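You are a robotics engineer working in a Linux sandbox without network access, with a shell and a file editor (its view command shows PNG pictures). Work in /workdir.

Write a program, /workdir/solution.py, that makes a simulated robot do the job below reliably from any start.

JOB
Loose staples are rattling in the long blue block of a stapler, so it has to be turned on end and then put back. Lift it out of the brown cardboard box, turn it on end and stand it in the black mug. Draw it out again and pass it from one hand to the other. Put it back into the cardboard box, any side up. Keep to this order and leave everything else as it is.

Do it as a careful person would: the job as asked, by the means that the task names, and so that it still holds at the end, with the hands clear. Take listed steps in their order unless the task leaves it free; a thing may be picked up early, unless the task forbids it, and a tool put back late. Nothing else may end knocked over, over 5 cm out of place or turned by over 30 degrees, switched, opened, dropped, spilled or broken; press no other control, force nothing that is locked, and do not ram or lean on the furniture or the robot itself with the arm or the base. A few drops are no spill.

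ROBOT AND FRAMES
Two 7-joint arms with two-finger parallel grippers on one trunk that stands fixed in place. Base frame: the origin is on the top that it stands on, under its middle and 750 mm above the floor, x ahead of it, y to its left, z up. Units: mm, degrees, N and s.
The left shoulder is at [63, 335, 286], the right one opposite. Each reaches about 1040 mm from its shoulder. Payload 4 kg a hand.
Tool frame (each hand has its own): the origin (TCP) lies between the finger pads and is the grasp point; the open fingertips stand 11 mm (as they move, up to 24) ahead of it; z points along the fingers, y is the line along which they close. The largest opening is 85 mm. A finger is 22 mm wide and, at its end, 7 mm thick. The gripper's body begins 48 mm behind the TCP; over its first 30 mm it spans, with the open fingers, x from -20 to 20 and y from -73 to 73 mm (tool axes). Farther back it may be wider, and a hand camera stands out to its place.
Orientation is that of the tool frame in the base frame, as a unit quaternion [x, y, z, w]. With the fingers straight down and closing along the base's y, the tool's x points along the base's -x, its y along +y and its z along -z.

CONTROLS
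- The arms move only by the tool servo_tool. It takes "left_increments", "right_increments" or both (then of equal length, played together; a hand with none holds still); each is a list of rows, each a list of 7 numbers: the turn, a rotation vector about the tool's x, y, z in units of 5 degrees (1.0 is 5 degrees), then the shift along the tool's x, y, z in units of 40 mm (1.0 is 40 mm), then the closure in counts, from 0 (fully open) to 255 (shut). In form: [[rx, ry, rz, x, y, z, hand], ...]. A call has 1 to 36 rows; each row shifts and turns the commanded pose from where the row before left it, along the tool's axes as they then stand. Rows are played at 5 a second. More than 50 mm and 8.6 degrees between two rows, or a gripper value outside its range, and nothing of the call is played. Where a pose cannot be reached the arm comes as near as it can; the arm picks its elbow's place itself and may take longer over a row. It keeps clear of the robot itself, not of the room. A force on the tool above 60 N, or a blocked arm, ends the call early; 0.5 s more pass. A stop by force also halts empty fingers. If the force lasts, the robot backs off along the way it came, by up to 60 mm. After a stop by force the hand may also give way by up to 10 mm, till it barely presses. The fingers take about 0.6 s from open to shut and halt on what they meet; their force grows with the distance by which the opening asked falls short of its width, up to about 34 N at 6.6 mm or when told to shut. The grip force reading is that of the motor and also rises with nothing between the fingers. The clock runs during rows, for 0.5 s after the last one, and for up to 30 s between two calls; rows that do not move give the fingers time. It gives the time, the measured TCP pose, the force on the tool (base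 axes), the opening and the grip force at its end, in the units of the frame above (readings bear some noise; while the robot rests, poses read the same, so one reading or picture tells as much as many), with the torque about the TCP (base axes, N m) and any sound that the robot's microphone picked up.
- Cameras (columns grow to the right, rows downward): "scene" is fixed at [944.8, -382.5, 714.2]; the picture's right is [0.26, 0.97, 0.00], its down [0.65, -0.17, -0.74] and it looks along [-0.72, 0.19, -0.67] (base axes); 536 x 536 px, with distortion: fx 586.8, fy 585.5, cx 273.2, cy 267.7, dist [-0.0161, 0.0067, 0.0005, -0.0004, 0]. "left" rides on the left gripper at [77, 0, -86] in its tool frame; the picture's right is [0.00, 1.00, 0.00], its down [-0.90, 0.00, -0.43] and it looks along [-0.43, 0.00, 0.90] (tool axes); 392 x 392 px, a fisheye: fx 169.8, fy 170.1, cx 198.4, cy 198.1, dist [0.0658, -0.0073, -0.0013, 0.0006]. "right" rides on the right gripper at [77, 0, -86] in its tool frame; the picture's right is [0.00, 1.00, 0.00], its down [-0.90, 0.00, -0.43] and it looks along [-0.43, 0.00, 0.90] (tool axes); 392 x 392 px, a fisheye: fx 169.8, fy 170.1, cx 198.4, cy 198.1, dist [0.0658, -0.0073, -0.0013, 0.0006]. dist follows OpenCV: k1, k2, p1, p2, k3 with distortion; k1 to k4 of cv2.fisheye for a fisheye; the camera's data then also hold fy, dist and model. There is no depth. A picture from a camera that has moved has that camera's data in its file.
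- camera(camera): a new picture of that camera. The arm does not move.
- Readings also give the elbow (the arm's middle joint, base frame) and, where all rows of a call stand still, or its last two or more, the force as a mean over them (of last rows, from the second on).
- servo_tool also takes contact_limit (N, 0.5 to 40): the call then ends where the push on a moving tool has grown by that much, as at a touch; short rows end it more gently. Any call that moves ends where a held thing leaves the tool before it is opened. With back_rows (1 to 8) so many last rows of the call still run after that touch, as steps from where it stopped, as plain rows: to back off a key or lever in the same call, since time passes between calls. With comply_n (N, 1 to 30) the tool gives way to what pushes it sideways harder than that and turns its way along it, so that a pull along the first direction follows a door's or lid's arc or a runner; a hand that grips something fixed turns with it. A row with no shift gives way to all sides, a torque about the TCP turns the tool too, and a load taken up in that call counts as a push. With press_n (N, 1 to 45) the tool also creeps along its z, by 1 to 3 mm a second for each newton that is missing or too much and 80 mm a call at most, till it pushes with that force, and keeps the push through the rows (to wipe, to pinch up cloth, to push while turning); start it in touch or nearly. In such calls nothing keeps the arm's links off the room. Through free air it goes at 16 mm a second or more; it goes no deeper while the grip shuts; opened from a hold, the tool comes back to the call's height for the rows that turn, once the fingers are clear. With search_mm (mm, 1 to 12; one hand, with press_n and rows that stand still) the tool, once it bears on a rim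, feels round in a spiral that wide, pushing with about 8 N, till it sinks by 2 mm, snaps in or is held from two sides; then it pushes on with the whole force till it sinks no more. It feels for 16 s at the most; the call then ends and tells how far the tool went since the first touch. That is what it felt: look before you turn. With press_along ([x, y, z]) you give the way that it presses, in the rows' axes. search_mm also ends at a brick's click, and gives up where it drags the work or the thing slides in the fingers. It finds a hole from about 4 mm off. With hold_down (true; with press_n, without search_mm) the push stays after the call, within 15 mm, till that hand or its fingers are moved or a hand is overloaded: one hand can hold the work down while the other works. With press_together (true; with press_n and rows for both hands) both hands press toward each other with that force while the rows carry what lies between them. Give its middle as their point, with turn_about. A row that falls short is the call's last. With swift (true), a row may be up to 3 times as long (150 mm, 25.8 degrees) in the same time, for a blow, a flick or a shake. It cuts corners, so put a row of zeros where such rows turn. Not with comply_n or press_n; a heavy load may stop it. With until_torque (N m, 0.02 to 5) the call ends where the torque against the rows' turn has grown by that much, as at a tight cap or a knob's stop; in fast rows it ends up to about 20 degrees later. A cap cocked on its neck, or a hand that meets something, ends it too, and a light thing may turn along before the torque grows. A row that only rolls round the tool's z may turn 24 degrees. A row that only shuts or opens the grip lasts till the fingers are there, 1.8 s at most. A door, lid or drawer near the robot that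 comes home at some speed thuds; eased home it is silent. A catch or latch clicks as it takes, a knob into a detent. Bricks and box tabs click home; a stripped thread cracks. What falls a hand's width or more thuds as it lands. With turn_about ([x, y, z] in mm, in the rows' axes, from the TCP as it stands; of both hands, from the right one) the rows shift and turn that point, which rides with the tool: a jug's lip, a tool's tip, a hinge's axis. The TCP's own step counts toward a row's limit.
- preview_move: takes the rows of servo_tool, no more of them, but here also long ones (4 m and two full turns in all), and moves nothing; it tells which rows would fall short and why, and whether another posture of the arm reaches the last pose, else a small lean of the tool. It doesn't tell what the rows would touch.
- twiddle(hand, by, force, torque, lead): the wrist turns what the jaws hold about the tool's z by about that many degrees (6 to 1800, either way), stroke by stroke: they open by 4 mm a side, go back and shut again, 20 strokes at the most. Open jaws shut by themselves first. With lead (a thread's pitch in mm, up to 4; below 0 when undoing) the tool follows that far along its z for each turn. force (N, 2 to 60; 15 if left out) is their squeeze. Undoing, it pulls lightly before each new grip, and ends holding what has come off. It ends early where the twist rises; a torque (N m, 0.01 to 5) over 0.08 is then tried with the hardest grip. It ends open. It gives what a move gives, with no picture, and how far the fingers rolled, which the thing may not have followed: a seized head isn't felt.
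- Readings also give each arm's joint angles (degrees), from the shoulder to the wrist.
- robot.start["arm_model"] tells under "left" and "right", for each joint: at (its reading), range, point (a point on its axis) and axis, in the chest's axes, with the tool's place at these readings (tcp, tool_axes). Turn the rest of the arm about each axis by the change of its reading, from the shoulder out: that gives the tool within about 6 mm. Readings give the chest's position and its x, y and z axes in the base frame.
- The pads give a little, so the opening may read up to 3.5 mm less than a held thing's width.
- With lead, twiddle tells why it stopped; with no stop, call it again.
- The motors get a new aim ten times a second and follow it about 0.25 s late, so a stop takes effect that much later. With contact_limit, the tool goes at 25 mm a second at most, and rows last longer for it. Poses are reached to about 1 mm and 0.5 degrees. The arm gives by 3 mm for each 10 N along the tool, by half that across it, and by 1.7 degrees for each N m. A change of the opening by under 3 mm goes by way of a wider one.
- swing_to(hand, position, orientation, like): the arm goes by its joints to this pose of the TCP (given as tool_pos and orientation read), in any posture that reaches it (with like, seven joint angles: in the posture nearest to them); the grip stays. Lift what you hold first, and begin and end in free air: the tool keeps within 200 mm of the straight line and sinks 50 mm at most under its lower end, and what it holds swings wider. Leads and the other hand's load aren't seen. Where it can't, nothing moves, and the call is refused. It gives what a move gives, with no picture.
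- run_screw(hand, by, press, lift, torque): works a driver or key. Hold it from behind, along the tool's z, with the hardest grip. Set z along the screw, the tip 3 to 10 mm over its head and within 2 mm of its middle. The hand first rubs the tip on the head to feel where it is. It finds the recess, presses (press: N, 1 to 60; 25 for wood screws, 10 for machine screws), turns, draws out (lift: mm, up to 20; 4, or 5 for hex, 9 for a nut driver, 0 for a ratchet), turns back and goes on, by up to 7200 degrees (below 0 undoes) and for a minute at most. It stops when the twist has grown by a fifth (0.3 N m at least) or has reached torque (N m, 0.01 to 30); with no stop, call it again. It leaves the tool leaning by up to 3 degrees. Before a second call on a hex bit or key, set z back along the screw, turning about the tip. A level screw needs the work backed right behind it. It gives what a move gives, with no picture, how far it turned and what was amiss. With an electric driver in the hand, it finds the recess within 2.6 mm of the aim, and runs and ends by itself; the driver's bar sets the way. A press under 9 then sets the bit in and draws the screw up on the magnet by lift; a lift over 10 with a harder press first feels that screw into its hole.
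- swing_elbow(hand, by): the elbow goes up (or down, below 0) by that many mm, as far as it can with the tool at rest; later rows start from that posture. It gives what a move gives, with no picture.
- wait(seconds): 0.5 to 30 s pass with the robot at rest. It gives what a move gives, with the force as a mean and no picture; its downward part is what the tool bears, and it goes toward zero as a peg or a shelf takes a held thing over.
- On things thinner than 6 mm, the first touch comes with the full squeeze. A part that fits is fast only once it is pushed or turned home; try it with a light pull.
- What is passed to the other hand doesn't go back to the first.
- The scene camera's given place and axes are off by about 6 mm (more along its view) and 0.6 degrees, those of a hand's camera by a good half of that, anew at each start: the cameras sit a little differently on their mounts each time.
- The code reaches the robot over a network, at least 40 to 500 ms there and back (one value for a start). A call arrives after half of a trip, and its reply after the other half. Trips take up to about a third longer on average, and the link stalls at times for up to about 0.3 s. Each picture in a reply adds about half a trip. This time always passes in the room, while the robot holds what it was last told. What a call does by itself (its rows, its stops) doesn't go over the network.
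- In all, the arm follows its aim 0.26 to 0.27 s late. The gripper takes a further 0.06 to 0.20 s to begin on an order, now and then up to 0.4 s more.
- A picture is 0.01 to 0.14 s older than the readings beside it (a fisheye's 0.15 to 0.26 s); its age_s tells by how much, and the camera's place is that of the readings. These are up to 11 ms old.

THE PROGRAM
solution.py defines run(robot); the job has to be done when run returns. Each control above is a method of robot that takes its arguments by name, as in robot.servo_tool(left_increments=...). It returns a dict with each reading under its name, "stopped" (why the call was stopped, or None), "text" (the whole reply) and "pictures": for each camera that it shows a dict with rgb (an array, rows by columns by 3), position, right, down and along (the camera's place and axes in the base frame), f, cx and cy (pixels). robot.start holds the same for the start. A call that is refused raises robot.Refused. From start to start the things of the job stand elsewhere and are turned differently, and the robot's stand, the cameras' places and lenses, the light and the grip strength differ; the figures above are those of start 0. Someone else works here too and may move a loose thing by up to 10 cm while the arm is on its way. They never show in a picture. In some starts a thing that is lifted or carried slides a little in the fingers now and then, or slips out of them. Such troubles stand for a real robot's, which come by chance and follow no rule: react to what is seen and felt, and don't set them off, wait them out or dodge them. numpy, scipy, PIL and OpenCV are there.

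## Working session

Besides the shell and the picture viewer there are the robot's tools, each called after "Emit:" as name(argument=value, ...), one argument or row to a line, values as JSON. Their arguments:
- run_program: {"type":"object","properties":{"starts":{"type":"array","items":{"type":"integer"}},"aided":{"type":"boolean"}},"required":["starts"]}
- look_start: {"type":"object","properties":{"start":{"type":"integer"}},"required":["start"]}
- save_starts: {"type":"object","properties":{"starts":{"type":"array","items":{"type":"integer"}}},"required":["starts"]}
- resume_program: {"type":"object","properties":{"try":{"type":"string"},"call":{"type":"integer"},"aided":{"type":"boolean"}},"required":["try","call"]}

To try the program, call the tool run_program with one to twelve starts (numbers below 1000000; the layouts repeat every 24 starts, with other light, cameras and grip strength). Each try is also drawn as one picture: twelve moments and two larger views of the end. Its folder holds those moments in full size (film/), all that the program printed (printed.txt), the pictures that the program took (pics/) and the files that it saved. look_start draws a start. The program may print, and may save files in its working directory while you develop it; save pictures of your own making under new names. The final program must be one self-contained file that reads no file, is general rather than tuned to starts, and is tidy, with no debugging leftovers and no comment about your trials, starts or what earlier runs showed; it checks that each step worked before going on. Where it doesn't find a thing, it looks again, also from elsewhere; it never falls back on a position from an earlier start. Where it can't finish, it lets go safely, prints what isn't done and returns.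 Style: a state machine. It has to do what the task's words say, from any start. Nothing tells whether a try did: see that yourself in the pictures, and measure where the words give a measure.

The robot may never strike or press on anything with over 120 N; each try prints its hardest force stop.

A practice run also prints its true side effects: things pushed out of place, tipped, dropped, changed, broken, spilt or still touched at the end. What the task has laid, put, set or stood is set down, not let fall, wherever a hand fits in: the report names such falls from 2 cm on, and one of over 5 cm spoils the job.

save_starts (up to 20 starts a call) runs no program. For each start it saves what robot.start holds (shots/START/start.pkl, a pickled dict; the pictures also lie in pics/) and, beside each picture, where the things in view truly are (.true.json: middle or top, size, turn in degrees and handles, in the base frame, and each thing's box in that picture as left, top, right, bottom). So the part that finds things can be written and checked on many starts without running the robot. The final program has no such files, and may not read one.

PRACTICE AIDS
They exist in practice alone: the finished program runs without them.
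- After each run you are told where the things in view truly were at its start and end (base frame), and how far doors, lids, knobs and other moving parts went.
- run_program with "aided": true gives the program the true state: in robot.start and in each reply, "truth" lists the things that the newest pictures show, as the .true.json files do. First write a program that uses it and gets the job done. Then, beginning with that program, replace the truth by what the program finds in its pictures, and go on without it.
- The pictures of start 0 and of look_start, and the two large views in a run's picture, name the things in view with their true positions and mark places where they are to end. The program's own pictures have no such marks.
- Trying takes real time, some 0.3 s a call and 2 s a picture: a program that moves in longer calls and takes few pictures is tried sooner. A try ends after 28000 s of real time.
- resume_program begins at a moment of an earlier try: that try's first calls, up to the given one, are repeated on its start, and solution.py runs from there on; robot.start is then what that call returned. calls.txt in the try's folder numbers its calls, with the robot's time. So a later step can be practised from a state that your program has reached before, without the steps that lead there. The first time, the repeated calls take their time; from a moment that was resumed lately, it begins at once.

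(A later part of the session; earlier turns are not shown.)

```bash
cd /workdir && wc -l src/*.py && cat src/a_head.py && cat src/g_job.py
```

```text
   19 src/a_head.py
   74 src/b_geom.py
  129 src/b_shapes.py
   58 src/c_arm.py
  179 src/d_hand.py
  129 src/e_view.py
  203 src/f_fit.py
  578 src/g_job.py
 1369 total
"""Stand the stapler on end in the mug, pass it to the other hand, put it back in its box.

Units are mm, degrees and N; places are in the base frame unless a name says otherwise.
The stapler's own frame has its origin under the middle of its base, x toward the hinge
and z toward the blue cover.
"""
import collections
import contextlib
import enum
import itertools
import math
import typing

import cv2
import numpy as np
from scipy.spatial.transform import Rotation

X, Y, Z = np.eye(3)



# ------------------------------------------------------------------ finding things

LOOKOUTS = [(460, -170), (460, 170), (420, -420), (420, 420), (640, -250), (640, 250)]


def upended(mug, heading, end, tip, middle):
    """The stapler upright over the mug's axis, its hinge (end 1) or nose (end -1) down at height tip."""
    axes = turn(Z, heading) @ turn(Y, 90 * end)
    return Pose(mug.p * [1, 1, 0] + Z * (tip + STAPLER_HALF_LENGTH), axes) @ Pose(-Z * middle)


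def lying(box, heading, roll, middle=28):
    """The stapler in the middle of the box, on its base (roll 0) or on a side (roll 90, -90)."""
    height = BOX_FLOOR + (STAPLER_HALF_WIDTH if roll else middle)
    return box @ Pose(Z * height, turn(Z, heading) @ turn(X, roll)) @ Pose(-Z * middle)


class Scene:
    """Where the box, the mug and the stapler are, and how to find them."""

    def __init__(self, link):
        self.hands = [Hand(link, "left"), Hand(link, "right")]
        self.camera = Camera(link, "scene")
        self.box = self.mug = self.stapler = None
        self.vessels = [(BOX_HEIGHT, self.over_box), (MUG_HEIGHT, self.over_mug)]

    def holder(self):
        return next((hand for hand in self.hands if hand.load is not None), None)

    def nearest(self, point):
        return min(self.hands, key=lambda hand: np.linalg.norm(point - hand.arm.shoulder))

    def make_way(self, hand):
        for other in self.hands:
            if other is not hand:
                other.park()

    def over_box(self, points):
        return (np.abs(self.box.inverse(points)[..., :2]) < BOX_HALF).all(axis=-1)

    def over_mug(self, points):
        return np.linalg.norm((points - self.mug.p)[..., :2], axis=-1) < MUG_RADIUS

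    def in_mug(self, stapler):
        return abs(stapler.R[2, 0]) > 0.85 and self.over_mug(stapler(STAPLER_MIDDLE))

    def in_box(self, stapler):
        """Whether the stapler lies within the box, and not on its edge."""
        corners = stapler(BASE.corners * [0.95, 0.8, 1])
        return self.over_box(corners).all() and abs(stapler.R[2, 0]) < 0.2 and self.over_floor(stapler) < 10

    def over_floor(self, stapler):
        """How high the stapler is over the floor of the mug or the box, or over the table."""
        corners = stapler(STAPLER)
        return (corners[:, 2] - BOX_FLOOR * self.over_box(corners) - MUG_FLOOR * self.over_mug(corners)).min()

    def grounded(self, stapler):
        return stapler.shifted(-Z * self.over_floor(stapler))

    def room(self, hand_poses, opening):
        """The least gap (mm) of a hand to table, box and mug; little where it dips among other things."""
        between_fingers = ((-11, 11), (-opening / 2, opening / 2), (-45, 24))
        blocks = np.vstack([hand_blocks(opening), [between_fingers]])
        walls = np.vstack([self.box(BOX_WALLS), self.mug(MUG_WALL)])
        gaps = []
        for pose in hand_poses:
            lows = pose(block_points(blocks))[:, 2].reshape(len(blocks), -1).min(axis=1)
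            over_clutter = lows - CLUTTER_HEIGHT + 10
            gaps += [block_distance(blocks, pose.inverse(walls)), lows.min() + 2,
                     over_clutter[WRIST_BLOCK], max(3, over_clutter[PALM_BLOCK:-1].min())]
        return min(gaps)

    def look(self, hand, point, height, stances):
        """A picture of a point from the first stance (twist of the wrist, step aside) that suits the arm."""
        self.make_way(hand)
        poses = [hand.raised(hand.above(point, height, twist) @ Pose(Y * aside)) for twist, aside in stances]
        hand.travel(choose(poses, hand.ease, 18, 3, f"look at {np.round(point[:2])}"))
        return hand.view(past_load=True)

    def inspect(self, hand, point):
        """Three close pictures of a place from different sides."""
        return [self.look(hand, point, height, [(side * twist, -side * aside)
                                                for aside in (120, 60, 0) for twist in (60, 30, 0)])
                for side, height in ((-1, 240), (0, 200), (1, 200))]

    def tour(self):
        """Pictures from the scene camera, then from over one part of the table after another."""
        yield self.camera.view()
        for place in LOOKOUTS:
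            point = np.r_[place, 0]
            with contextlib.suppress(OutOfReach):
                yield self.look(self.holder() or self.nearest(point), point, 300,
                                [(twist, 0) for twist in (0, 45, -45, 90, -90)])

    def sightings(self, shape, last_seen):
        """Where the box or the mug may be: where it was last seen, then wherever it shows from afar."""
        if last_seen:
            yield last_seen
        for view in self.tour():
            fits = [fit([view], Guess(shape, place, FROM_AFAR))[0] for place in likely_places(view, shape, 6)]
            rated = sorted(((likeness([view], shape, pose), pose) for pose in fits), key=lambda r: -r[0])
            yield from (Pose(pose.p * [1, 1, 0], pose.R) for share, pose in rated[:2] if share > LIKE)

    def find(self, hand, shape, name, last_seen):
        """The box or the mug, made sure of from three sides, and those pictures."""
        refuted = []
        for place in self.sightings(shape, last_seen):
            if all(place.gap(other)[0] > 30 for other in refuted):
                with contextlib.suppress(OutOfReach):
                    looker = hand or self.nearest(place.p)
                    views = self.inspect(looker, place.p)
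                    share, pose = locate(views, shape, place)
                    if looker.camera.mount is None:
                        share, pose = looker.camera.calibrate(views, Guess(shape, pose, ON_TABLE))
                    if share > LIKE:
                        return pose, views
                    refuted.append(place)
        raise Trouble(f"the {name} is not to be seen")

    def find_box(self, hand):
        self.box, views = self.find(hand, BOX, "box", self.box)
        return views

    def find_mug(self, hand=None):
        self.mug = self.find(hand, RIM, "mug", self.mug)[0]

    def track(self, view, shape, pose, name):
        """The box or the mug in one picture from close by, where it was or nearly so."""
        share, found = locate([view], shape, pose)
        if share < LIKE - 0.1 or found.gap(pose)[0] > 20:
            raise Trouble(f"the {name} is not where it was")
        return found

    def match(self, views, guess):
        """Fit the cover to the pictures; gives how well (0 to 1) they agree, and the stapler's pose."""
        pose = fit(views, guess, self.vessels)[0]
        return support(views, COVER, pose, self.vessels) * blue_explained(views, pose), pose

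    def resting_poses(self, views, bar):
        """Fits of the stapler to a blue bar, any way round and up; where nearly flat, also quite flat."""
        for heading, roll in itertools.product((0, 180), range(0, 360, 45)):
            frame = bar @ Pose(R=turn(Z, heading) @ turn(X, roll))
            share, pose = self.match(views, Guess(COVER, frame @ COVER_AXIS.inverse, ALONG_A_BAR, frame))
            yield share - 0.05, pose
            up = max((pose.R[:, 2], pose.R[:, 1], -pose.R[:, 1]), key=lambda axis: axis[2])
            if angle_between(up, Z) < 22:
                flat = self.grounded(Pose(bar.p, turn_onto(up, Z)) @ pose.shifted(-bar.p))
                yield self.match(views, Guess(COVER, flat, LYING_FLAT, Pose(bar.p)))

    def spot_stapler(self, views, point):
        """The stapler at rest near a point, whichever way up, if the pictures show it."""
        def rating(share, pose):
            base = support(views, BASE, pose, self.vessels) + base_shown(views, pose, self.vessels)
            return share + 0.3 * base

        for bar in blue_bars(views, point, 3):
            fits = [(share - 0.01 * max(0, abs(self.over_floor(pose)) - 3), pose)
                    for share, pose in self.resting_poses(views, bar)]
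            share, pose = max(fits, key=lambda found: rating(*found))
            if share > 0.5:
                return pose
        return None

    def stapler_places(self):
        """Where to look for the stapler: where it was, at the box's ends, in the mug, wherever blue shows."""
        if self.stapler:
            yield self.stapler.p
        yield from self.box([60 * X, -60 * X])
        yield self.mug.p
        for view in self.tour():
            yield from (place.p for place in likely_places(view, COVER, 1))

    def find_stapler(self, hand, box_views):
        """Find the stapler in the pictures of the box, or else look for it."""
        found = self.spot_stapler(box_views, self.box.p)
        if found and self.over_box(found(STAPLER_MIDDLE)):
            self.stapler = found
            return
        self.stapler, searched = found or self.stapler, []
        for point in self.stapler_places():
            if all(np.linalg.norm((point - other)[:2]) > 70 for other in searched):
                searched.append(point)
                with contextlib.suppress(OutOfReach):
                    found = self.spot_stapler(self.inspect(hand, point), point)
                    if found:
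                        self.stapler = found
                        return
        raise Trouble("the stapler is not to be seen")

    def track_stapler(self, hand):
        """Make sure that the stapler rests where it did, or nearly so; tells how far off it was."""
        doubt = LYING_FLAT if abs(self.stapler.R[2, 0]) < 0.05 else PROPPED_UP
        guess = Guess(COVER, self.stapler, doubt, Pose(self.stapler(STAPLER_MIDDLE)))
        share, found = self.match([hand.view()], guess)
        if share < 0.6:
            raise Trouble("the stapler is not where it was")
        off, self.stapler = self.stapler.gap(found)[0], found
        return off

    def track_load(self, hand):
        """Measure how the stapler sits in the fingers, which it may have slid or pivoted in."""
        view, tool = hand.view(), hand.pose
        down = tool.R.T @ -Z * [1, 0, 1]

        def rated(slide, pivot):
            pose = tool @ Pose(R=turn(Y, pivot)) @ hand.load.shifted(down * slide)
            share, pose = self.match([view], Guess(COVER, pose, IN_THE_FINGERS, tool))
            return share - 0.001 * (slide + abs(pivot)), pose

        share, found = rated(0, 0)
        if share < 0.9:
            share, found = max((rated(slide, pivot) for slide in (0, 12, 24, 36)
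                                for pivot in (0, 15, -15, 35, -35, 60, -60)), key=lambda r: r[0])
        if share < 0.55:
            raise Trouble(f"the stapler is not to be seen in the {hand.side} hand")
        hand.load, self.stapler = tool.inverse @ found, found
        return view


# ------------------------------------------------------------------ the job

class State(enum.Enum):
    SURVEY = "find the things"
    PICK_UP = "take up the stapler"
    STAND_IN_MUG = "stand the stapler on end in the mug"
    PASS_OVER = "draw it out and pass it to the other hand"
    PUT_BACK = "put it back into the box"
    CHECK = "make sure that it lies in the box"
    RECOVER = "get clear and look again"
    DONE = "done"


class Job:
    MOST_VISITS = 9
    STANDOFF = 65.0
    GRIPS = {State.STAND_IN_MUG: TURNING_GRIPS + ENDWISE_GRIPS + BASE_GRIPS + SIDE_GRIPS,
             State.PASS_OVER: GIVING_GRIPS + ENDWISE_GRIPS + SIDE_GRIPS + BASE_GRIPS,
             State.PUT_BACK: MIDDLE_GRIPS + TURNING_GRIPS + SIDE_GRIPS + ENDWISE_GRIPS + BASE_GRIPS}

    def __init__(self, robot):
        self.scene = Scene(Link(robot))
        self.giver = self.taker = None
        self.tried_grips = []
        self.to_do = [State.STAND_IN_MUG, State.PASS_OVER, State.PUT_BACK, State.CHECK]

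    @property
    def worker(self):
        return self.giver if State.PASS_OVER in self.to_do else self.taker

    def run(self):
        steps = {State.SURVEY: self.survey, State.PICK_UP: self.pick_up,
                 State.STAND_IN_MUG: self.stand_in_mug, State.PASS_OVER: self.pass_over,
                 State.PUT_BACK: self.put_back, State.CHECK: self.check, State.RECOVER: self.recover}
        state, visits = State.SURVEY, collections.Counter()
        while state is not State.DONE:
            visits[state] += 1
            if visits[state] > self.MOST_VISITS:
                return self.give_up()
            try:
                state = steps[state]()
            except Trouble as trouble:
                print(f"Could not {state.value}: {trouble}.")
                state = State.RECOVER
        print("Done: the stapler stood in the mug, changed hands and is back in the box.")

    # The states

    def survey(self):
        scene = self.scene
        for hand in scene.hands:
            hand.unfold()
        for hand in scene.hands:
            box_views = scene.find_box(hand)
        scene.find_mug()
        giver = scene.nearest(scene.mug.p)
        scene.find_stapler(giver, box_views)
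        self.giver, self.taker = giver, next(hand for hand in scene.hands if hand is not giver)
        return State.PICK_UP

    def pick_up(self):
        scene, hand = self.scene, self.worker
        scene.make_way(hand)
        grip = self.choose_grip(hand)
        self.tried_grips.append(scene.stapler @ grip.tool)
        hand.open(grip.opening)
        standoff = self.approach(scene.stapler @ grip.tool)[0]
        (hand.move if hand.pose.gap(standoff)[0] < 60 else hand.travel)(standoff)
        if scene.track_stapler(hand) > 5:
            hand.move(self.approach(scene.stapler @ grip.tool)[0])
            if scene.track_stapler(hand) > 5 or self.rate_grip(hand, grip) <= 0:
                raise Trouble("the stapler has been moved")
        self.take_hold(hand, grip)
        if grip in SHALLOW_GRIPS:
            self.draw_off_wall(hand)
            return State.PICK_UP
        self.lift(hand, grip)
        self.tried_grips.clear()
        return self.to_do[0]

    def stand_in_mug(self):
        with self.or_set_aside(self.giver):
            self.lower_into_mug(self.giver)
        self.scene.track_stapler(self.giver)
        if not self.scene.in_mug(self.scene.stapler):
            raise Trouble("the stapler does not stand in the mug")
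        self.to_do.remove(State.STAND_IN_MUG)
        return State.PICK_UP

    def pass_over(self):
        scene, giver, taker = self.scene, self.giver, self.taker

        def rate(offer):
            giving, taking = offer @ giver.load.inverse, offer @ grip.tool
            return min(giver.ease(giving), taker.ease(taking @ Pose(-Z * 150), taking),
                       4 * scene.room([giving, taking], grip.opening))

        with self.or_set_aside(giver):
            grip = choose(MIDDLE_GRIPS, self.gap_between_hands, 9, 4, "fit in both hands")
            offer = choose(self.offers(grip), rate, 18, 3, "meet the other hand")
        giver.travel(offer @ giver.load.inverse)
        scene.track_load(giver)
        taker.open(grip.opening)
        taker.travel(scene.stapler @ grip.tool @ Pose(-Z * 150))
        try:
            for _ in range(2):
                giver.check_load()
                if self.gap_between_hands(grip) < 3:
                    raise Trouble("the stapler has slid too far")
                taker.move(self.approach(scene.stapler @ grip.tool)[0])
                before = scene.stapler @ grip.tool
                scene.track_load(giver)
                if before.gap(scene.stapler @ grip.tool)[0] < 4:
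                    break
            self.take_hold(taker, grip)
        except Trouble:
            taker.open(grip.opening)
            taker.move(taker.pose @ Pose(-Z * 80))
            raise
        giver.let_go()
        taker.check_load()
        self.to_do.remove(State.PASS_OVER)
        giver.move(giver.pose @ Pose(-Z * 90))
        giver.park()
        taker.check_load()
        scene.track_load(taker)
        return State.PUT_BACK

    def put_back(self):
        with self.or_set_aside(self.taker):
            self.lay_in_box(self.taker)
        self.to_do.remove(State.PUT_BACK)
        return State.CHECK

    def check(self):
        scene, hand = self.scene, self.taker
        scene.find_stapler(hand, scene.find_box(hand))
        if not scene.in_box(scene.stapler):
            print("The stapler does not lie in the box; taking it up again.")
            self.to_do.insert(0, State.PUT_BACK)
            return State.PICK_UP
        self.to_do.remove(State.CHECK)
        hand.park()
        return State.DONE

    def recover(self):
        scene, hand = self.scene, self.worker
        self.get_clear()
        if hand is None:
            return State.SURVEY
        if self.to_do in ([], [State.CHECK]):
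            return State.CHECK if self.to_do else State.DONE
        if hand.load is not None:
            (scene.find_mug if self.to_do[0] is State.STAND_IN_MUG else scene.find_box)(hand)
            scene.track_load(hand)
            return self.to_do[0]
        if hand is self.giver:
            scene.find_mug(hand)
        scene.find_stapler(hand, scene.find_box(hand))
        return State.PICK_UP

    # Taking the stapler

    def approach(self, tool):
        """Poses on the fingers' way in to a grip."""
        return [tool @ Pose(-Z * back) for back in np.linspace(self.STANDOFF, 0, 4)]

    def rate_grip(self, hand, grip):
        way = self.approach(self.scene.stapler @ grip.tool)
        room = self.scene.room(way, grip.opening)
        return min(room, hand.ease(way[0], way[-1]) / 4) if room > 0 else room

    def choose_grip(self, hand):
        """The first grip with room enough; one much like two that have failed is a last resort."""
        def rate(grip):
            failures = sum(max((self.scene.stapler @ grip.tool).gap(other)) < 25 for other in self.tried_grips)
            return min(self.rate_grip(hand, grip), 1 if failures > 1 else np.inf)

        return choose(self.GRIPS[self.to_do[0]] + SHALLOW_GRIPS, rate, 3, 0.5, "grip the stapler")

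    def take_hold(self, hand, grip):
        """From the standoff, reach in and close the fingers on the stapler."""
        if hand.feel(self.scene.stapler @ grip.tool, 4) > 5:
            raise Trouble("the fingers met something on their way in")
        width = hand.shut()
        if not grip.widths[0] < width < grip.widths[1]:
            hand.open(grip.opening)
            raise Trouble(f"the fingers closed to {width:.0f} mm")
        load = hand.pose.inverse @ self.scene.stapler
        between = turn_onto(load.R @ grip.tool.R[:, 1], Y)
        hand.load = Pose(R=between) @ load
        hand.load.p[1] -= hand.load(grip.tool.p)[1]

    def draw_off_wall(self, hand):
        """Shift the stapler, held by its very top, to the middle of the box, where the fingers have room."""
        rest = min((lying(self.scene.box, heading, 0) for heading in (0, 180)),
                   key=lambda pose: pose.gap(self.scene.stapler)[1])
        hand.feel(hand.pose.shifted(Z * 6), 10)
        hand.feel(rest.shifted(Z * 6) @ hand.load.inverse, 10)
        self.set_down(hand, rest)

    def lift(self, hand, grip):
        """Lift the stapler clear; if it is caught, or slides far in the fingers, set it back."""
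        scene, rest = self.scene, hand.pose @ hand.load

        def check_hold():
            scene.track_load(hand)
            slide = grip.tool.gap(hand.load.inverse)[0]
            if slide > 15 and scene.room([rest @ hand.load.inverse], grip.opening) > 0:
                raise Trouble(f"the stapler slid by {slide:.0f} mm in the fingers")

        # Tipping the free end down as it lifts eases the twist on the pads.
        middle = rest(STAPLER_MIDDLE)
        tip = turn(np.cross(Z, middle - hand.pose.p), 0.45 * (abs(rest.R[2, 0]) < 0.5))
        try:
            if hand.feel(Pose(middle + Z * 38, tip) @ hand.pose.shifted(-middle), 10) > 5:
                raise Trouble("the stapler is caught on something")
            check_hold()
            hand.move(hand.raised(hand.pose))
            check_hold()
        except Trouble:
            if hand.load is not None:
                hand.feel(rest.shifted(Z * scene.over_floor(hand.pose @ hand.load)) @ hand.load.inverse, 10)
                self.set_down(hand, rest)
            raise

    def gap_between_hands(self, grip):
        """The least gap between the hands, in the stapler's frame, as one comes and the other leaves."""
        holding = self.giver.load.inverse
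        pairs = ([(holding, pose) for pose in self.approach(grip.tool)]
                 + [(pose, grip.tool) for pose in self.approach(holding)])
        blocks = hand_blocks(grip.opening + 5)
        points = block_points(blocks, 4)
        return min(block_distance(blocks, (a.inverse @ b)(points))
                   for pair in pairs for a, b in (pair, pair[::-1]))

    def offers(self, grip):
        """Poses of the stapler low over the box in which each hand comes from above and its own side."""
        giver, taker = self.giver, self.taker
        giving, taking = giver.load.inverse.R[:, 2], grip.tool.R[:, 2]
        across = unit(taker.arm.shoulder - giver.arm.shoulder)
        even = Rotation.align_vectors([-Z, across], unit([giving + taking, giving - taking]))[0].as_matrix()
        for swing in (0, 20, -20, 45, -45):
            for tip in (25, 12, 0, -15):
                axes = turn(Z, swing) @ turn(np.cross(Z, across), tip) @ even
                pose = Pose(self.scene.box.p, axes) @ Pose(-Z * 28)
                low = min(giver.lowest(pose @ giver.load.inverse), taker.lowest(pose @ grip.tool))
                yield pose.shifted(Z * (CLUTTER_HEIGHT + 5 - low))

    # Putting it down

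    def set_down(self, hand, rest):
        """Lower the stapler until it bears in the given pose, let go and back away."""
        if not 2 < hand.feel(rest.shifted(-Z * 12) @ hand.load.inverse, 5) < 22:
            raise Trouble("the stapler did not come to rest where it should")
        self.scene.stapler = self.scene.grounded(hand.pose @ hand.load)
        hand.let_go()
        hand.move(hand.pose @ Pose(-Z * self.STANDOFF))

    def lower_into_mug(self, hand):
        scene = self.scene
        end = 1 if hand.load.inverse.p[0] < 0 else -1

        def tool(heading, tip):
            middle = np.interp(tip, (MUG_FLOOR, MUG_HEIGHT), (26.5, 21 if end > 0 else 26.5))
            return upended(scene.mug, heading, end, tip, middle) @ hand.load.inverse

        def rate(heading):
            room = scene.room([tool(heading, MUG_FLOOR)], hand.release_width)
            ease = hand.ease(tool(heading, MUG_HEIGHT + 20), tool(heading, MUG_FLOOR))
            return min(ease, 30, 10 * room) - 0.02 * hand.pose.gap(tool(heading, MUG_HEIGHT))[1]

        heading = choose(range(0, 360, 15), rate, np.inf, 0, "stand the stapler in the mug")
        hand.travel(tool(heading, MUG_HEIGHT + 25))
        for _ in range(3):
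            scene.mug = scene.track(scene.track_load(hand), RIM, scene.mug, "mug")
            distance, angle = hand.pose.gap(tool(heading, MUG_HEIGHT + 25))
            if distance < 4 and angle < 2.5:
                break
            hand.move(tool(heading, MUG_HEIGHT + 25))
        hand.feel(tool(heading, MUG_HEIGHT + 5), 4)
        self.set_down(hand, tool(heading, MUG_FLOOR) @ hand.load)

    def lay_in_box(self, hand, rolls=(0, 90, -90)):
        scene = self.scene
        middle = (28 + 2 * hand.load.inverse.p[2]) / 3

        def tool(way, height):
            return lying(scene.box, *way, middle).shifted(Z * height) @ hand.load.inverse

        def rate(way):
            room = scene.room([tool(way, 0), tool(way, 25)], hand.release_width)
            return min(room, hand.ease(tool(way, 70), tool(way, 0)) / 2) if room > 0 else room

        ways = sorted(((heading, roll) for heading in (0, 180) for roll in rolls),
                      key=lambda way: hand.pose.gap(tool(way, 0))[1] + abs(way[1]))
        way = choose(ways, rate, 6, 1, "lay the stapler into the box")
        distance, angle = hand.pose.gap(tool(way, 85))
        (hand.move if distance < 60 and angle < 60 else hand.travel)(tool(way, 85))
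        scene.track_load(hand)
        scene.box = scene.track(hand.view(past_load=True), BOX, scene.box, "box")
        hand.move(tool(way, 60))
        self.set_down(hand, lying(scene.box, *way, middle))

    def set_aside(self, hand):
        """Put the stapler down where it is easiest to grip anew: upright in the box, or else in the mug."""
        with contextlib.suppress(OutOfReach):
            return self.lay_in_box(hand, rolls=(0,))
        with contextlib.suppress(OutOfReach):
            return self.lower_into_mug(hand)
        return self.lay_in_box(hand)

    @contextlib.contextmanager
    def or_set_aside(self, hand):
        """Where a step cannot be done with the present grip, put the stapler down for a new one."""
        try:
            yield
        except OutOfReach:
            self.set_aside(hand)
            raise

    def get_clear(self):
        """Raise the hands straight up, the empty ones first, and unfold an arm that is cramped."""
        hands = sorted(self.scene.hands, key=lambda hand: hand.load is not None)
        for hand in hands:
            with contextlib.suppress(Trouble):
                hand.check_load()
            if hand.load is None and hand.closure == Hand.SHUT and hand.read("opening") > Hand.EMPTY:
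                hand.let_go()
            if hand.headroom(hand.pose) < -5:
                hand.feel(hand.raised(hand.pose), 15)
            if hand.load is None:
                hand.open()
        for hand in hands:
            if hand.ease(hand.home) < 10:
                self.scene.make_way(hand)
                hand.follow(glide(hand.pose, hand.pose.shifted(Z * 100)))
                hand.unfold()

    def give_up(self):
        """Set down what is held, in the box if that can be done, and leave the hands clear."""
        hand = self.scene.holder()
        if hand:
            with contextlib.suppress(Trouble):
                self.scene.make_way(hand)
                self.set_aside(hand)
        if hand and hand.load is not None:
            with contextlib.suppress(Trouble):
                hand.feel(hand.pose.shifted(-Z * (hand.lowest(hand.pose) + 10)), 5)
                hand.let_go()
        with contextlib.suppress(Trouble):
            self.get_clear()
        print("Not done: " + "; ".join(state.value for state in self.to_do) + ".")


def run(robot):
    Job(robot).run()
```

```bash
cd /workdir && cat src/c_arm.py src/d_hand.py
```

```text
# ------------------------------------------------------------------ the robot

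class Arm:
    """The arm as a ball shoulder, an elbow and a ball wrist; tells how well a path suits it."""

    SWIVELS = np.arange(-40.0, 41.0, 10.0)

    def __init__(self, model, chest):
        points = np.array(model["point"] + [model["tcp"]], float)
        axes = np.array(model["axis"], float)
        for i, reading in enumerate(model["at"]):
            undo = turn(axes[i], -reading)
            points[i + 1:] = (points[i + 1:] - points[i]) @ undo.T + points[i]
            axes[i + 1:] = axes[i + 1:] @ undo.T
        self.signs = np.sign(axes.sum(axis=1))
        self.low, self.high = np.array(model["range"], float).T
        self.shoulder = chest([points[0, 0], points[0, 1], points[1, 2]])
        self.upper, self.fore, self.hand = np.diff(points[[1, 3, 5, 7], 2])

    def joints(self, path, now):
        """Joint angles [swivel, pose, joint] along a path, carried on from the angles now."""
        tool = np.array([pose.R for pose in path])
        reach = np.array([pose.p for pose in path]) - self.hand * tool[:, :, 2] - self.shoulder
        length = np.linalg.norm(reach, axis=1, keepdims=True)
        along = reach / length
        side = unit(np.cross(Z, along))
        lift = np.arccos(np.clip((self.upper ** 2 + length ** 2 - self.fore ** 2)
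                                 / (2 * self.upper * length), -1, 1))
        swivel = np.radians(self.SWIVELS)[:, None, None]
        out = np.cos(swivel) * np.cross(along, side) + np.sin(swivel) * side
        upper = np.cos(lift) * along + np.sin(lift) * out
        fore = unit(reach - self.upper * upper)
        hinge = np.cross(out, along)
        wrist = np.stack([np.cross(hinge, fore), hinge, fore], -2) @ (tool * [-1, -1, 1])
        angles = np.zeros(upper.shape[:2] + (7,))
        angles[..., 0] = np.arctan2(upper[..., 1], upper[..., 0])
        angles[..., 1] = np.arccos(upper[..., 2])
        angles[..., 2] = np.arctan2(hinge[..., 2], -np.cross(hinge, upper)[..., 2])
        angles[..., 3] = np.arccos(np.clip((upper * fore).sum(-1), -1, 1))
        angles[..., 4] = np.arctan2(wrist[..., 1, 2], wrist[..., 0, 2])
        angles[..., 5] = np.arccos(np.clip(wrist[..., 2, 2], -1, 1))
        angles[..., 6] = np.arctan2(wrist[..., 2, 1], -wrist[..., 2, 0])
        angles = np.degrees(angles) * self.signs
        if now[5] < 0:
            angles = angles * [1, 1, 1, 1, 1, -1, 1] + [0, 0, 0, 0, 180, 0, 180]
        first = np.broadcast_to(now, (len(angles), 1, 7))
        return np.unwrap(np.concatenate([first, angles], 1), axis=1, period=360)[:, 1:]

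    def ease(self, path, now):
        """The least room (degrees) that the joints keep on a path, and their angles at its end."""
        angles = self.joints(path, now)
        room = np.minimum(angles - self.low, self.high - angles)[..., [1, 3, 4, 5, 6]].min(-1)
        # A straight wrist, and less so an upright upper arm, lets the arm flip into another posture.
        room = np.minimum(room, (np.abs(angles[..., [5, 1]]) + [0, 10]).min(-1))
        room -= 0.4 * np.abs(self.SWIVELS)[:, None]
        best = room.argmax(0)
        return room.max(0).min(), angles[best[-1], -1]


class Trouble(Exception):
    """A step did not work out; the job decides how to go on."""


class OutOfReach(Trouble):
    """No pose that would serve suits the arm."""


class Link:
    """The robot, with its newest readings."""

    def __init__(self, robot):
        self.robot, self.readings = robot, dict(robot.start)

    def call(self, control, **arguments):
        try:
            reply = getattr(self.robot, control)(**arguments)
        except self.robot.Refused as refusal:
            raise Trouble(f"{control} was refused: {refusal}") from None
        self.readings.update(reply)
        return reply


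def choose(options, rate, good, least, what):
    """The first option that rates as good, else the best, if that will do."""
    best, best_rating = None, least
    for option in options:
        rating = rate(option)
        if rating >= good:
            return option
        if rating > best_rating:
            best, best_rating = option, rating
    if best is None:
        raise OutOfReach(f"there is no way to {what}")
    return best


class Hand:
    """One arm with its gripper and camera. load: the stapler's pose in the tool frame, if held."""

    FULL_OPENING, EMPTY, SHUT = 85.0, 3.0, 255

    def __init__(self, link, side):
        self.link, self.side = link, side
        start = link.robot.start
        chest = Pose(start["chest position"], np.transpose(start["chest axes"]))
        self.arm = Arm(start["arm_model"][side], chest)
        self.camera = Camera(link, side)
        self.closure, self.load, self.release_width = 0, None, self.FULL_OPENING
        self.home = self.above(self.arm.shoulder * [1, 1.1, 0] + X * 440, 320)

    def read(self, name):
        return np.array(self.link.readings[f"{self.side}_{name}"], float)

    @property
    def pose(self):
        return Pose(self.read("tool_pos"), Rotation.from_quat(self.read("orientation")).as_matrix())

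    def above(self, point, height, twist=0):
        """Fingers down over a point, the wrist twisted by so much from the middle of its range."""
        out = point - self.arm.shoulder
        heading = math.degrees(math.atan2(out[1], out[0])) + 180 + twist
        return Pose([point[0], point[1], height], turn(Z, heading) @ DOWN)

    def lowest(self, pose):
        points = block_points(hand_blocks(self.FULL_OPENING))
        if self.load is not None:
            points = np.vstack([points, self.load(STAPLER)])
        return pose(points)[:, 2].min()

    def view(self, past_load=False):
        """A picture from this hand; past_load leaves out what the held stapler hides."""
        parts = [cuboid(*block) for block in hand_blocks(self.read("opening"))[:WRIST_BLOCK]]
        if past_load and self.load is not None:
            parts.append(self.load(STAPLER * [1, 1.15, 1]))
        return self.camera.view([self.pose(part) for part in parts])

    def route(self, *goals):
        """The path through the goals that suits the joints best, and the room it leaves them."""
        pose, angles, least, whole = self.pose, self.read("joint angles"), np.inf, []
        for goal in goals:
            paths = [glide(pose, goal, winding) for winding in (0, 1, -1)]
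            rated = [(*self.arm.ease(path, angles), path) for path in paths]
            room, angles, path = max(rated, key=lambda r: min(r[0], 25) - 0.2 * len(r[2]))
            pose, least, whole = goal, min(least, room), whole + path
        return least, whole

    def ease(self, *goals):
        """The room that the joints keep on the way through the goals, clear over the table."""
        return self.route(*self.overpass(goals[0]), *goals)[0]

    def headroom(self, pose):
        """How far (mm) hand and load would be over the height at which they clear all on the table."""
        return self.lowest(pose) - (CRUISE_EMPTY if self.load is None else CRUISE_LOADED)

    def raised(self, pose):
        return pose.shifted(Z * max(0, -self.headroom(pose)))

    def overpass(self, goal):
        """Two poses over start and goal, between which hand and load clear all on the table."""
        ends = [self.raised(self.pose), self.raised(goal)]
        dip = max(0, -min(self.headroom(pose) for pose in glide(*ends)[::2]))
        return [pose.shifted(Z * dip) for pose in ends]

    def play(self, rows, **guards):
        """Play rows; returns why the robot stopped them early, or None."""
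        stopped = self.link.call("servo_tool", **{f"{self.side}_increments": rows}, **guards)["stopped"]
        self.check_load("left the tool" in (stopped or ""))
        return stopped

    def check_load(self, lost=False):
        if self.load is not None and (lost or self.read("opening") < self.EMPTY):
            self.load = None
            raise Trouble(f"the stapler slipped out of the {self.side} hand")

    def follow(self, path, **guards):
        for first in range(0, len(path), 36):
            part = [self.pose] + path[first:first + 36]
            steps = np.array([a.offset_to(b) for a, b in zip(part, part[1:])])
            rows = np.c_[steps[:, 3:] / 5, steps[:, :3] / 40, np.full(len(steps), self.closure)]
            stopped = self.play(rows.tolist(), **guards)
            if stopped:
                return stopped
        return None

    def move(self, *goals):
        """Go through free air by way of these poses."""
        for _ in range(3):
            stopped = self.follow(self.route(*goals)[1] + [goals[-1]])
            if stopped:
                raise Trouble(stopped)
            distance, angle = self.pose.gap(goals[-1])
            if np.linalg.norm(self.read("force")) > 9:
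                raise Trouble(f"something is in the {self.side} hand's way")
            if distance < 3 and angle < 2:
                return
            goals = goals[-1:]
        raise Trouble(f"the {self.side} hand does not reach {goals[-1].p.round()}")

    def travel(self, goal):
        self.move(*self.overpass(goal), goal)

    def feel(self, goal, limit):
        """Go slowly to a pose, or until a touch; tells how far short of it the hand stopped."""
        start = self.pose
        count = max(1, math.ceil(start.gap(goal)[0] / 4))
        step = start.offset_to(goal)
        self.follow([start.nudged(step * (i + 1) / count) for i in range(count)], contact_limit=limit)
        return self.pose.gap(goal)[0]

    def unfold(self):
        """From free air, go home; where there is a way, with the elbow up and every joint mid-range."""
        angles = wrap(self.arm.joints([self.home], np.zeros(7))[len(Arm.SWIVELS) // 2, 0])
        with contextlib.suppress(Trouble):
            self.link.call("swing_to", hand=self.side, position=self.home.p.tolist(), like=angles.tolist(),
                           orientation=Rotation.from_matrix(self.home.R).as_quat().tolist())
        self.park()

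    def park(self):
        if self.pose.gap(self.home)[0] > 10:
            self.travel(self.home)

    def open(self, width=FULL_OPENING):
        self.load, self.release_width = None, width
        closure = round(3.0 * (self.FULL_OPENING - width))
        if closure != self.closure:
            self.closure = closure
            self.play([[0] * 6 + [closure]] * 4)

    def let_go(self):
        """Open as far as before the grip."""
        self.open(self.release_width)

    def shut(self):
        self.closure = self.SHUT
        self.play([[0] * 6 + [self.closure]] * 5)
        return float(self.read("opening"))
```

```bash
cd /workdir && cat src/b_geom.py src/b_shapes.py; ls runs/ | tail -12; ls runs/036*
```

```text
# ------------------------------------------------------------------ geometry

def unit(v):
    v = np.asarray(v, float)
    return v / np.maximum(np.linalg.norm(v, axis=-1, keepdims=True), 1e-9)


def turn(axis, degrees):
    return Rotation.from_rotvec(np.radians(degrees) * np.asarray(axis, float)).as_matrix()


def turn_vector(matrix):
    return np.degrees(Rotation.from_matrix(matrix).as_rotvec())


def angle_between(a, b):
    return math.degrees(math.acos(np.clip(unit(a) @ unit(b), -1, 1)))


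def turn_onto(a, b):
    """The least turn that takes direction a to direction b."""
    return turn(unit(np.cross(a, b)), angle_between(a, b))


def wrap(degrees):
    return (degrees + 180) % 360 - 180


class Pose:
    def __init__(self, p=(0, 0, 0), R=np.eye(3)):
        self.p, self.R = np.array(p, float), np.array(R, float)

    def __matmul__(self, other):
        return Pose(self(other.p), self.R @ other.R)

    def __call__(self, points):
        return np.asarray(points, float) @ self.R.T + self.p

    @property
    def inverse(self):
        return Pose(-self.R.T @ self.p, self.R.T)

    def shifted(self, by):
        return Pose(self.p + by, self.R)

    def nudged(self, step):
        """Shifted by step[:3] and turned by step[3:], both along its own axes."""
        return self @ Pose(step[:3], turn(step[3:], 1))

    def offset_to(self, other):
        """The step for nudged() that leads to the other pose."""
        between = self.inverse @ other
        return np.r_[between.p, turn_vector(between.R)]

    def gap(self, other):
        step = self.offset_to(other)
        return np.linalg.norm(step[:3]), np.linalg.norm(step[3:])


DOWN = np.diag([-1.0, 1.0, -1.0])


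def glide(start, goal, winding=0):
    """Poses along a straight line; the tool's lean and its heading change evenly."""
    leans = [turn_vector(turn_onto(-Z, pose.R[:, 2])) for pose in (start, goal)]
    level = [turn(lean, -1) @ pose.R @ DOWN for lean, pose in zip(leans, (start, goal))]
    heading = [math.degrees(math.atan2(m[1, 0], m[0, 0])) for m in level]
    swing = wrap(heading[1] - heading[0]) + 360 * winding
    angle = abs(swing) + np.linalg.norm(leans[1] - leans[0])
    count = max(1, math.ceil(max(np.linalg.norm(goal.p - start.p) / 35, angle / 7.5)))
    t = np.arange(1, count + 1)[:, None] / count
    axes = turn(leans[0] + t * (leans[1] - leans[0]), 1) @ turn(Z * (heading[0] + t * swing), 1) @ DOWN
    return [Pose(p, R) for p, R in zip(start.p + t * (goal.p - start.p), axes)]


# ------------------------------------------------------------------ the things and their shapes

def cuboid(xs, ys, zs):
    return np.array([(x, y, z) for x in xs for y in ys for z in zs], float)


def circle(radius, height, count=36):
    return turn(Z * np.linspace(0, 360, count, endpoint=False)[:, None], 1) @ X * radius + Z * height


COVER_STATIONS = np.array([  # along the stapler, half width, lower edge, crown
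    (-67.5, 7.4, 43.8, 56.7), (-65.8, 11.0, 46.1, 57.4), (-62.6, 14.8, 47.3, 57.9),
    (-54.9, 16.4, 47.6, 58.5), (-39.5, 17.4, 46.8, 59.4), (-18.5, 17.7, 45.2, 58.9),
    (2.5, 17.4, 43.7, 56.9), (23.5, 17.4, 41.5, 52.8), (44.5, 17.2, 37.9, 47.4),
    (59.9, 16.7, 34.8, 43.7), (67.6, 16.2, 33.0, 41.8), (70.8, 12.9, 31.7, 40.6),
    (72.5, 7.8, 30.4, 39.0)])


def cover_corners():
    section = [(1, 0), (1, 0.51), (0.9, 0.81), (0.54, 0.97)]
    return np.array([(x, side * half * across, low + (crown - low) * up)
                     for x, half, low, crown in COVER_STATIONS for across, up in section for side in (1, -1)])


class Shape(typing.NamedTuple):
    corners: np.ndarray
    colour: str


BOX_HALF, BOX_HEIGHT, BOX_FLOOR, BOX_WALL = np.array([95.0, 62.5]), 50.0, 4.0, 3.0
MUG_RADIUS, MUG_HEIGHT, MUG_FLOOR = 39.0, 95.0, 7.0
STAPLER_HALF_LENGTH, STAPLER_HALF_WIDTH = 75.0, 19.0
CLUTTER_HEIGHT = 80.0
CRUISE_LOADED, CRUISE_EMPTY = 120.0, 175.0

BOX = Shape(cuboid((-BOX_HALF[0], BOX_HALF[0]), (-BOX_HALF[1], BOX_HALF[1]), (0, BOX_HEIGHT)), "brown")
RIM = Shape(circle(38.5, MUG_HEIGHT), "light")
COVER = Shape(cover_corners(), "blue")
BASE = Shape(np.vstack([cuboid((-75, 75), (-11, 11), (0, 8)), cuboid((-68, 68), (-19, 19), (0, 8))]), "dark")
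STAPLER_MIDDLE = np.array([4.0, 0.0, 26.0])
COVER_AXIS = Pose([2.5, 0, 48], turn(Y, 7))
STAPLER = np.vstack([COVER.corners, BASE.corners])


def hand_blocks(opening):
    """The hand as blocks (ranges along the tool's x, y, z): fingers, palm, wrist, then the camera's."""
    inner = opening / 2
    fingers = [(xs, sorted(side * np.array(ys)), zs) for side in (1, -1) for xs, ys, zs in (
        ((-11, 11), (inner, inner + 9), (-18, 24)),
        ((-14, 14), (inner, inner + 26), (-45, -15)),
        ((-20, 20), (inner, min(73, inner + 42)), (-95, -42)))]
    return np.array(fingers + [
        ((-25, 25), (-40, 40), (-95, -72)),
        ((-42, 42), (-42, 42), (-330, -95)),
        ((-60, -38), (-22, 22), (-127, -82)),
        ((38, 76), (-45, 45), (-185, -128)),
        ((40, 98), (-14, 14), (-125, -84))], float)


PALM_BLOCK, WRIST_BLOCK = 6, 7


def block_points(blocks, count=2):
    return np.vstack([cuboid(*np.linspace(*block.T, count).T) for block in blocks])


def block_distance(blocks, points):
    beyond = np.maximum(blocks[:, :, 0] - points[:, None], points[:, None] - blocks[:, :, 1])
    return np.linalg.norm(np.maximum(beyond, 0), axis=2).min()


def box_walls():
    (length, width), heights = BOX_HALF - BOX_WALL / 2, np.linspace(0, BOX_HEIGHT, 6)
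    return np.vstack([cuboid(np.linspace(-length, length, 39), (-width, width), heights),
                      cuboid((-length, length), np.linspace(-width, width, 26), heights)])


BOX_WALLS = box_walls()
MUG_WALL = np.vstack([circle(MUG_RADIUS, height) for height in np.linspace(0, MUG_HEIGHT, 8)])


class Grip(typing.NamedTuple):
    """A way to hold the stapler: the tool in its frame, the opening before, the width felt."""
    tool: Pose
    opening: float
    widths: tuple


def grip_axes(lean, facing, roll=0):
    """The camera faces, and the fingers lean to, hinge (facing 1) or nose (-1); roll 0 is from the top."""
    return turn(X, roll) @ turn(Z, 90 - 90 * facing) @ turn(Y, -lean) @ turn(X, 180)


def cover_grip(along, lean, facing, opening=58, over=2):
    """On the two sides of the cover."""
    height = np.interp(along, COVER_STATIONS[:, 0], COVER_STATIONS[:, 2]) + over
    return Grip(Pose([along, 0, height], grip_axes(lean, facing)), opening, (30, 37.2))


def end_grips(stances):
    """On the cover near the nose, then near the hinge; a stance is a lean and a distance from the middle."""
    return [cover_grip(-facing * out, lean, facing, opening)
            for opening in (58, 46) for facing in (1, -1) for lean, out in stances]


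def side_grips(along, height, leans, opening, widths):
    """From either side, closing on a part from above and below, so that the squeeze drives no staple."""
    return [Grip(Pose([along, side * out, height], grip_axes(lean, -np.sign(along), -90 * side)),
                 opening, widths) for out in (12, 17) for lean in leans for side in (1, -1)]


TURNING_GRIPS = end_grips([(22, 36), (22, 41), (12, 36), (12, 41), (40, 45), (0, 36), (55, 45), (22, 48),
                           (0, 48), (-15, 40)])
GIVING_GRIPS = end_grips([(lean, out) for outs in ((36, 39, 42), (47,)) for lean in (55, 40, 25, 10, -10)
                          for out in outs])
MIDDLE_GRIPS = [cover_grip(STAPLER_MIDDLE[0] + facing * out, lean, facing, opening)
                for opening in (58, 46) for out, lean in ((6, 0), (12, -10), (22, -20), (28, -35), (32, -50))
                for facing in (1, -1)]
# For a stapler that has fallen on its side (by head, hinge or base), on end, on its back, against a wall.
SIDE_GRIPS = (side_grips(-47, 44.5, (20, 35, 5, 50), 42, (24, 33))
              + side_grips(63, 22, (20, 5, 35, -20), 58, (36, 48))
              + side_grips(-47, 4, (20, 35, 5, 50), 23, (4, 12)))
ENDWISE_GRIPS = end_grips([(70, 48), (90, 48)])
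BASE_GRIPS = [Grip(Pose([-facing * 42, 0, 2], grip_axes(lean, facing, 180)), 58, (32, 41))
              for lean in (22, 45, 0, 65) for facing in (1, -1)]
SHALLOW_GRIPS = [cover_grip(-38, 0, facing, 52, over=25) for facing in (1, -1)]

033_start0
033_start3
034_start0
034_start12
034_start5
034_start8
035_start0
035_start3
035_start5
036_start0
036_start3
036_start5
runs/036_start0:
calls.txt
film
film.png
log.pkl
log.txt
pics
printed.txt
solution.py

runs/036_start3:
calls.txt
film
film.png
log.pkl
log.txt
pics
printed.txt
solution.py

runs/036_start5:
calls.txt
film
film.png
log.pkl
log.txt
pics
printed.txt
solution.py
```

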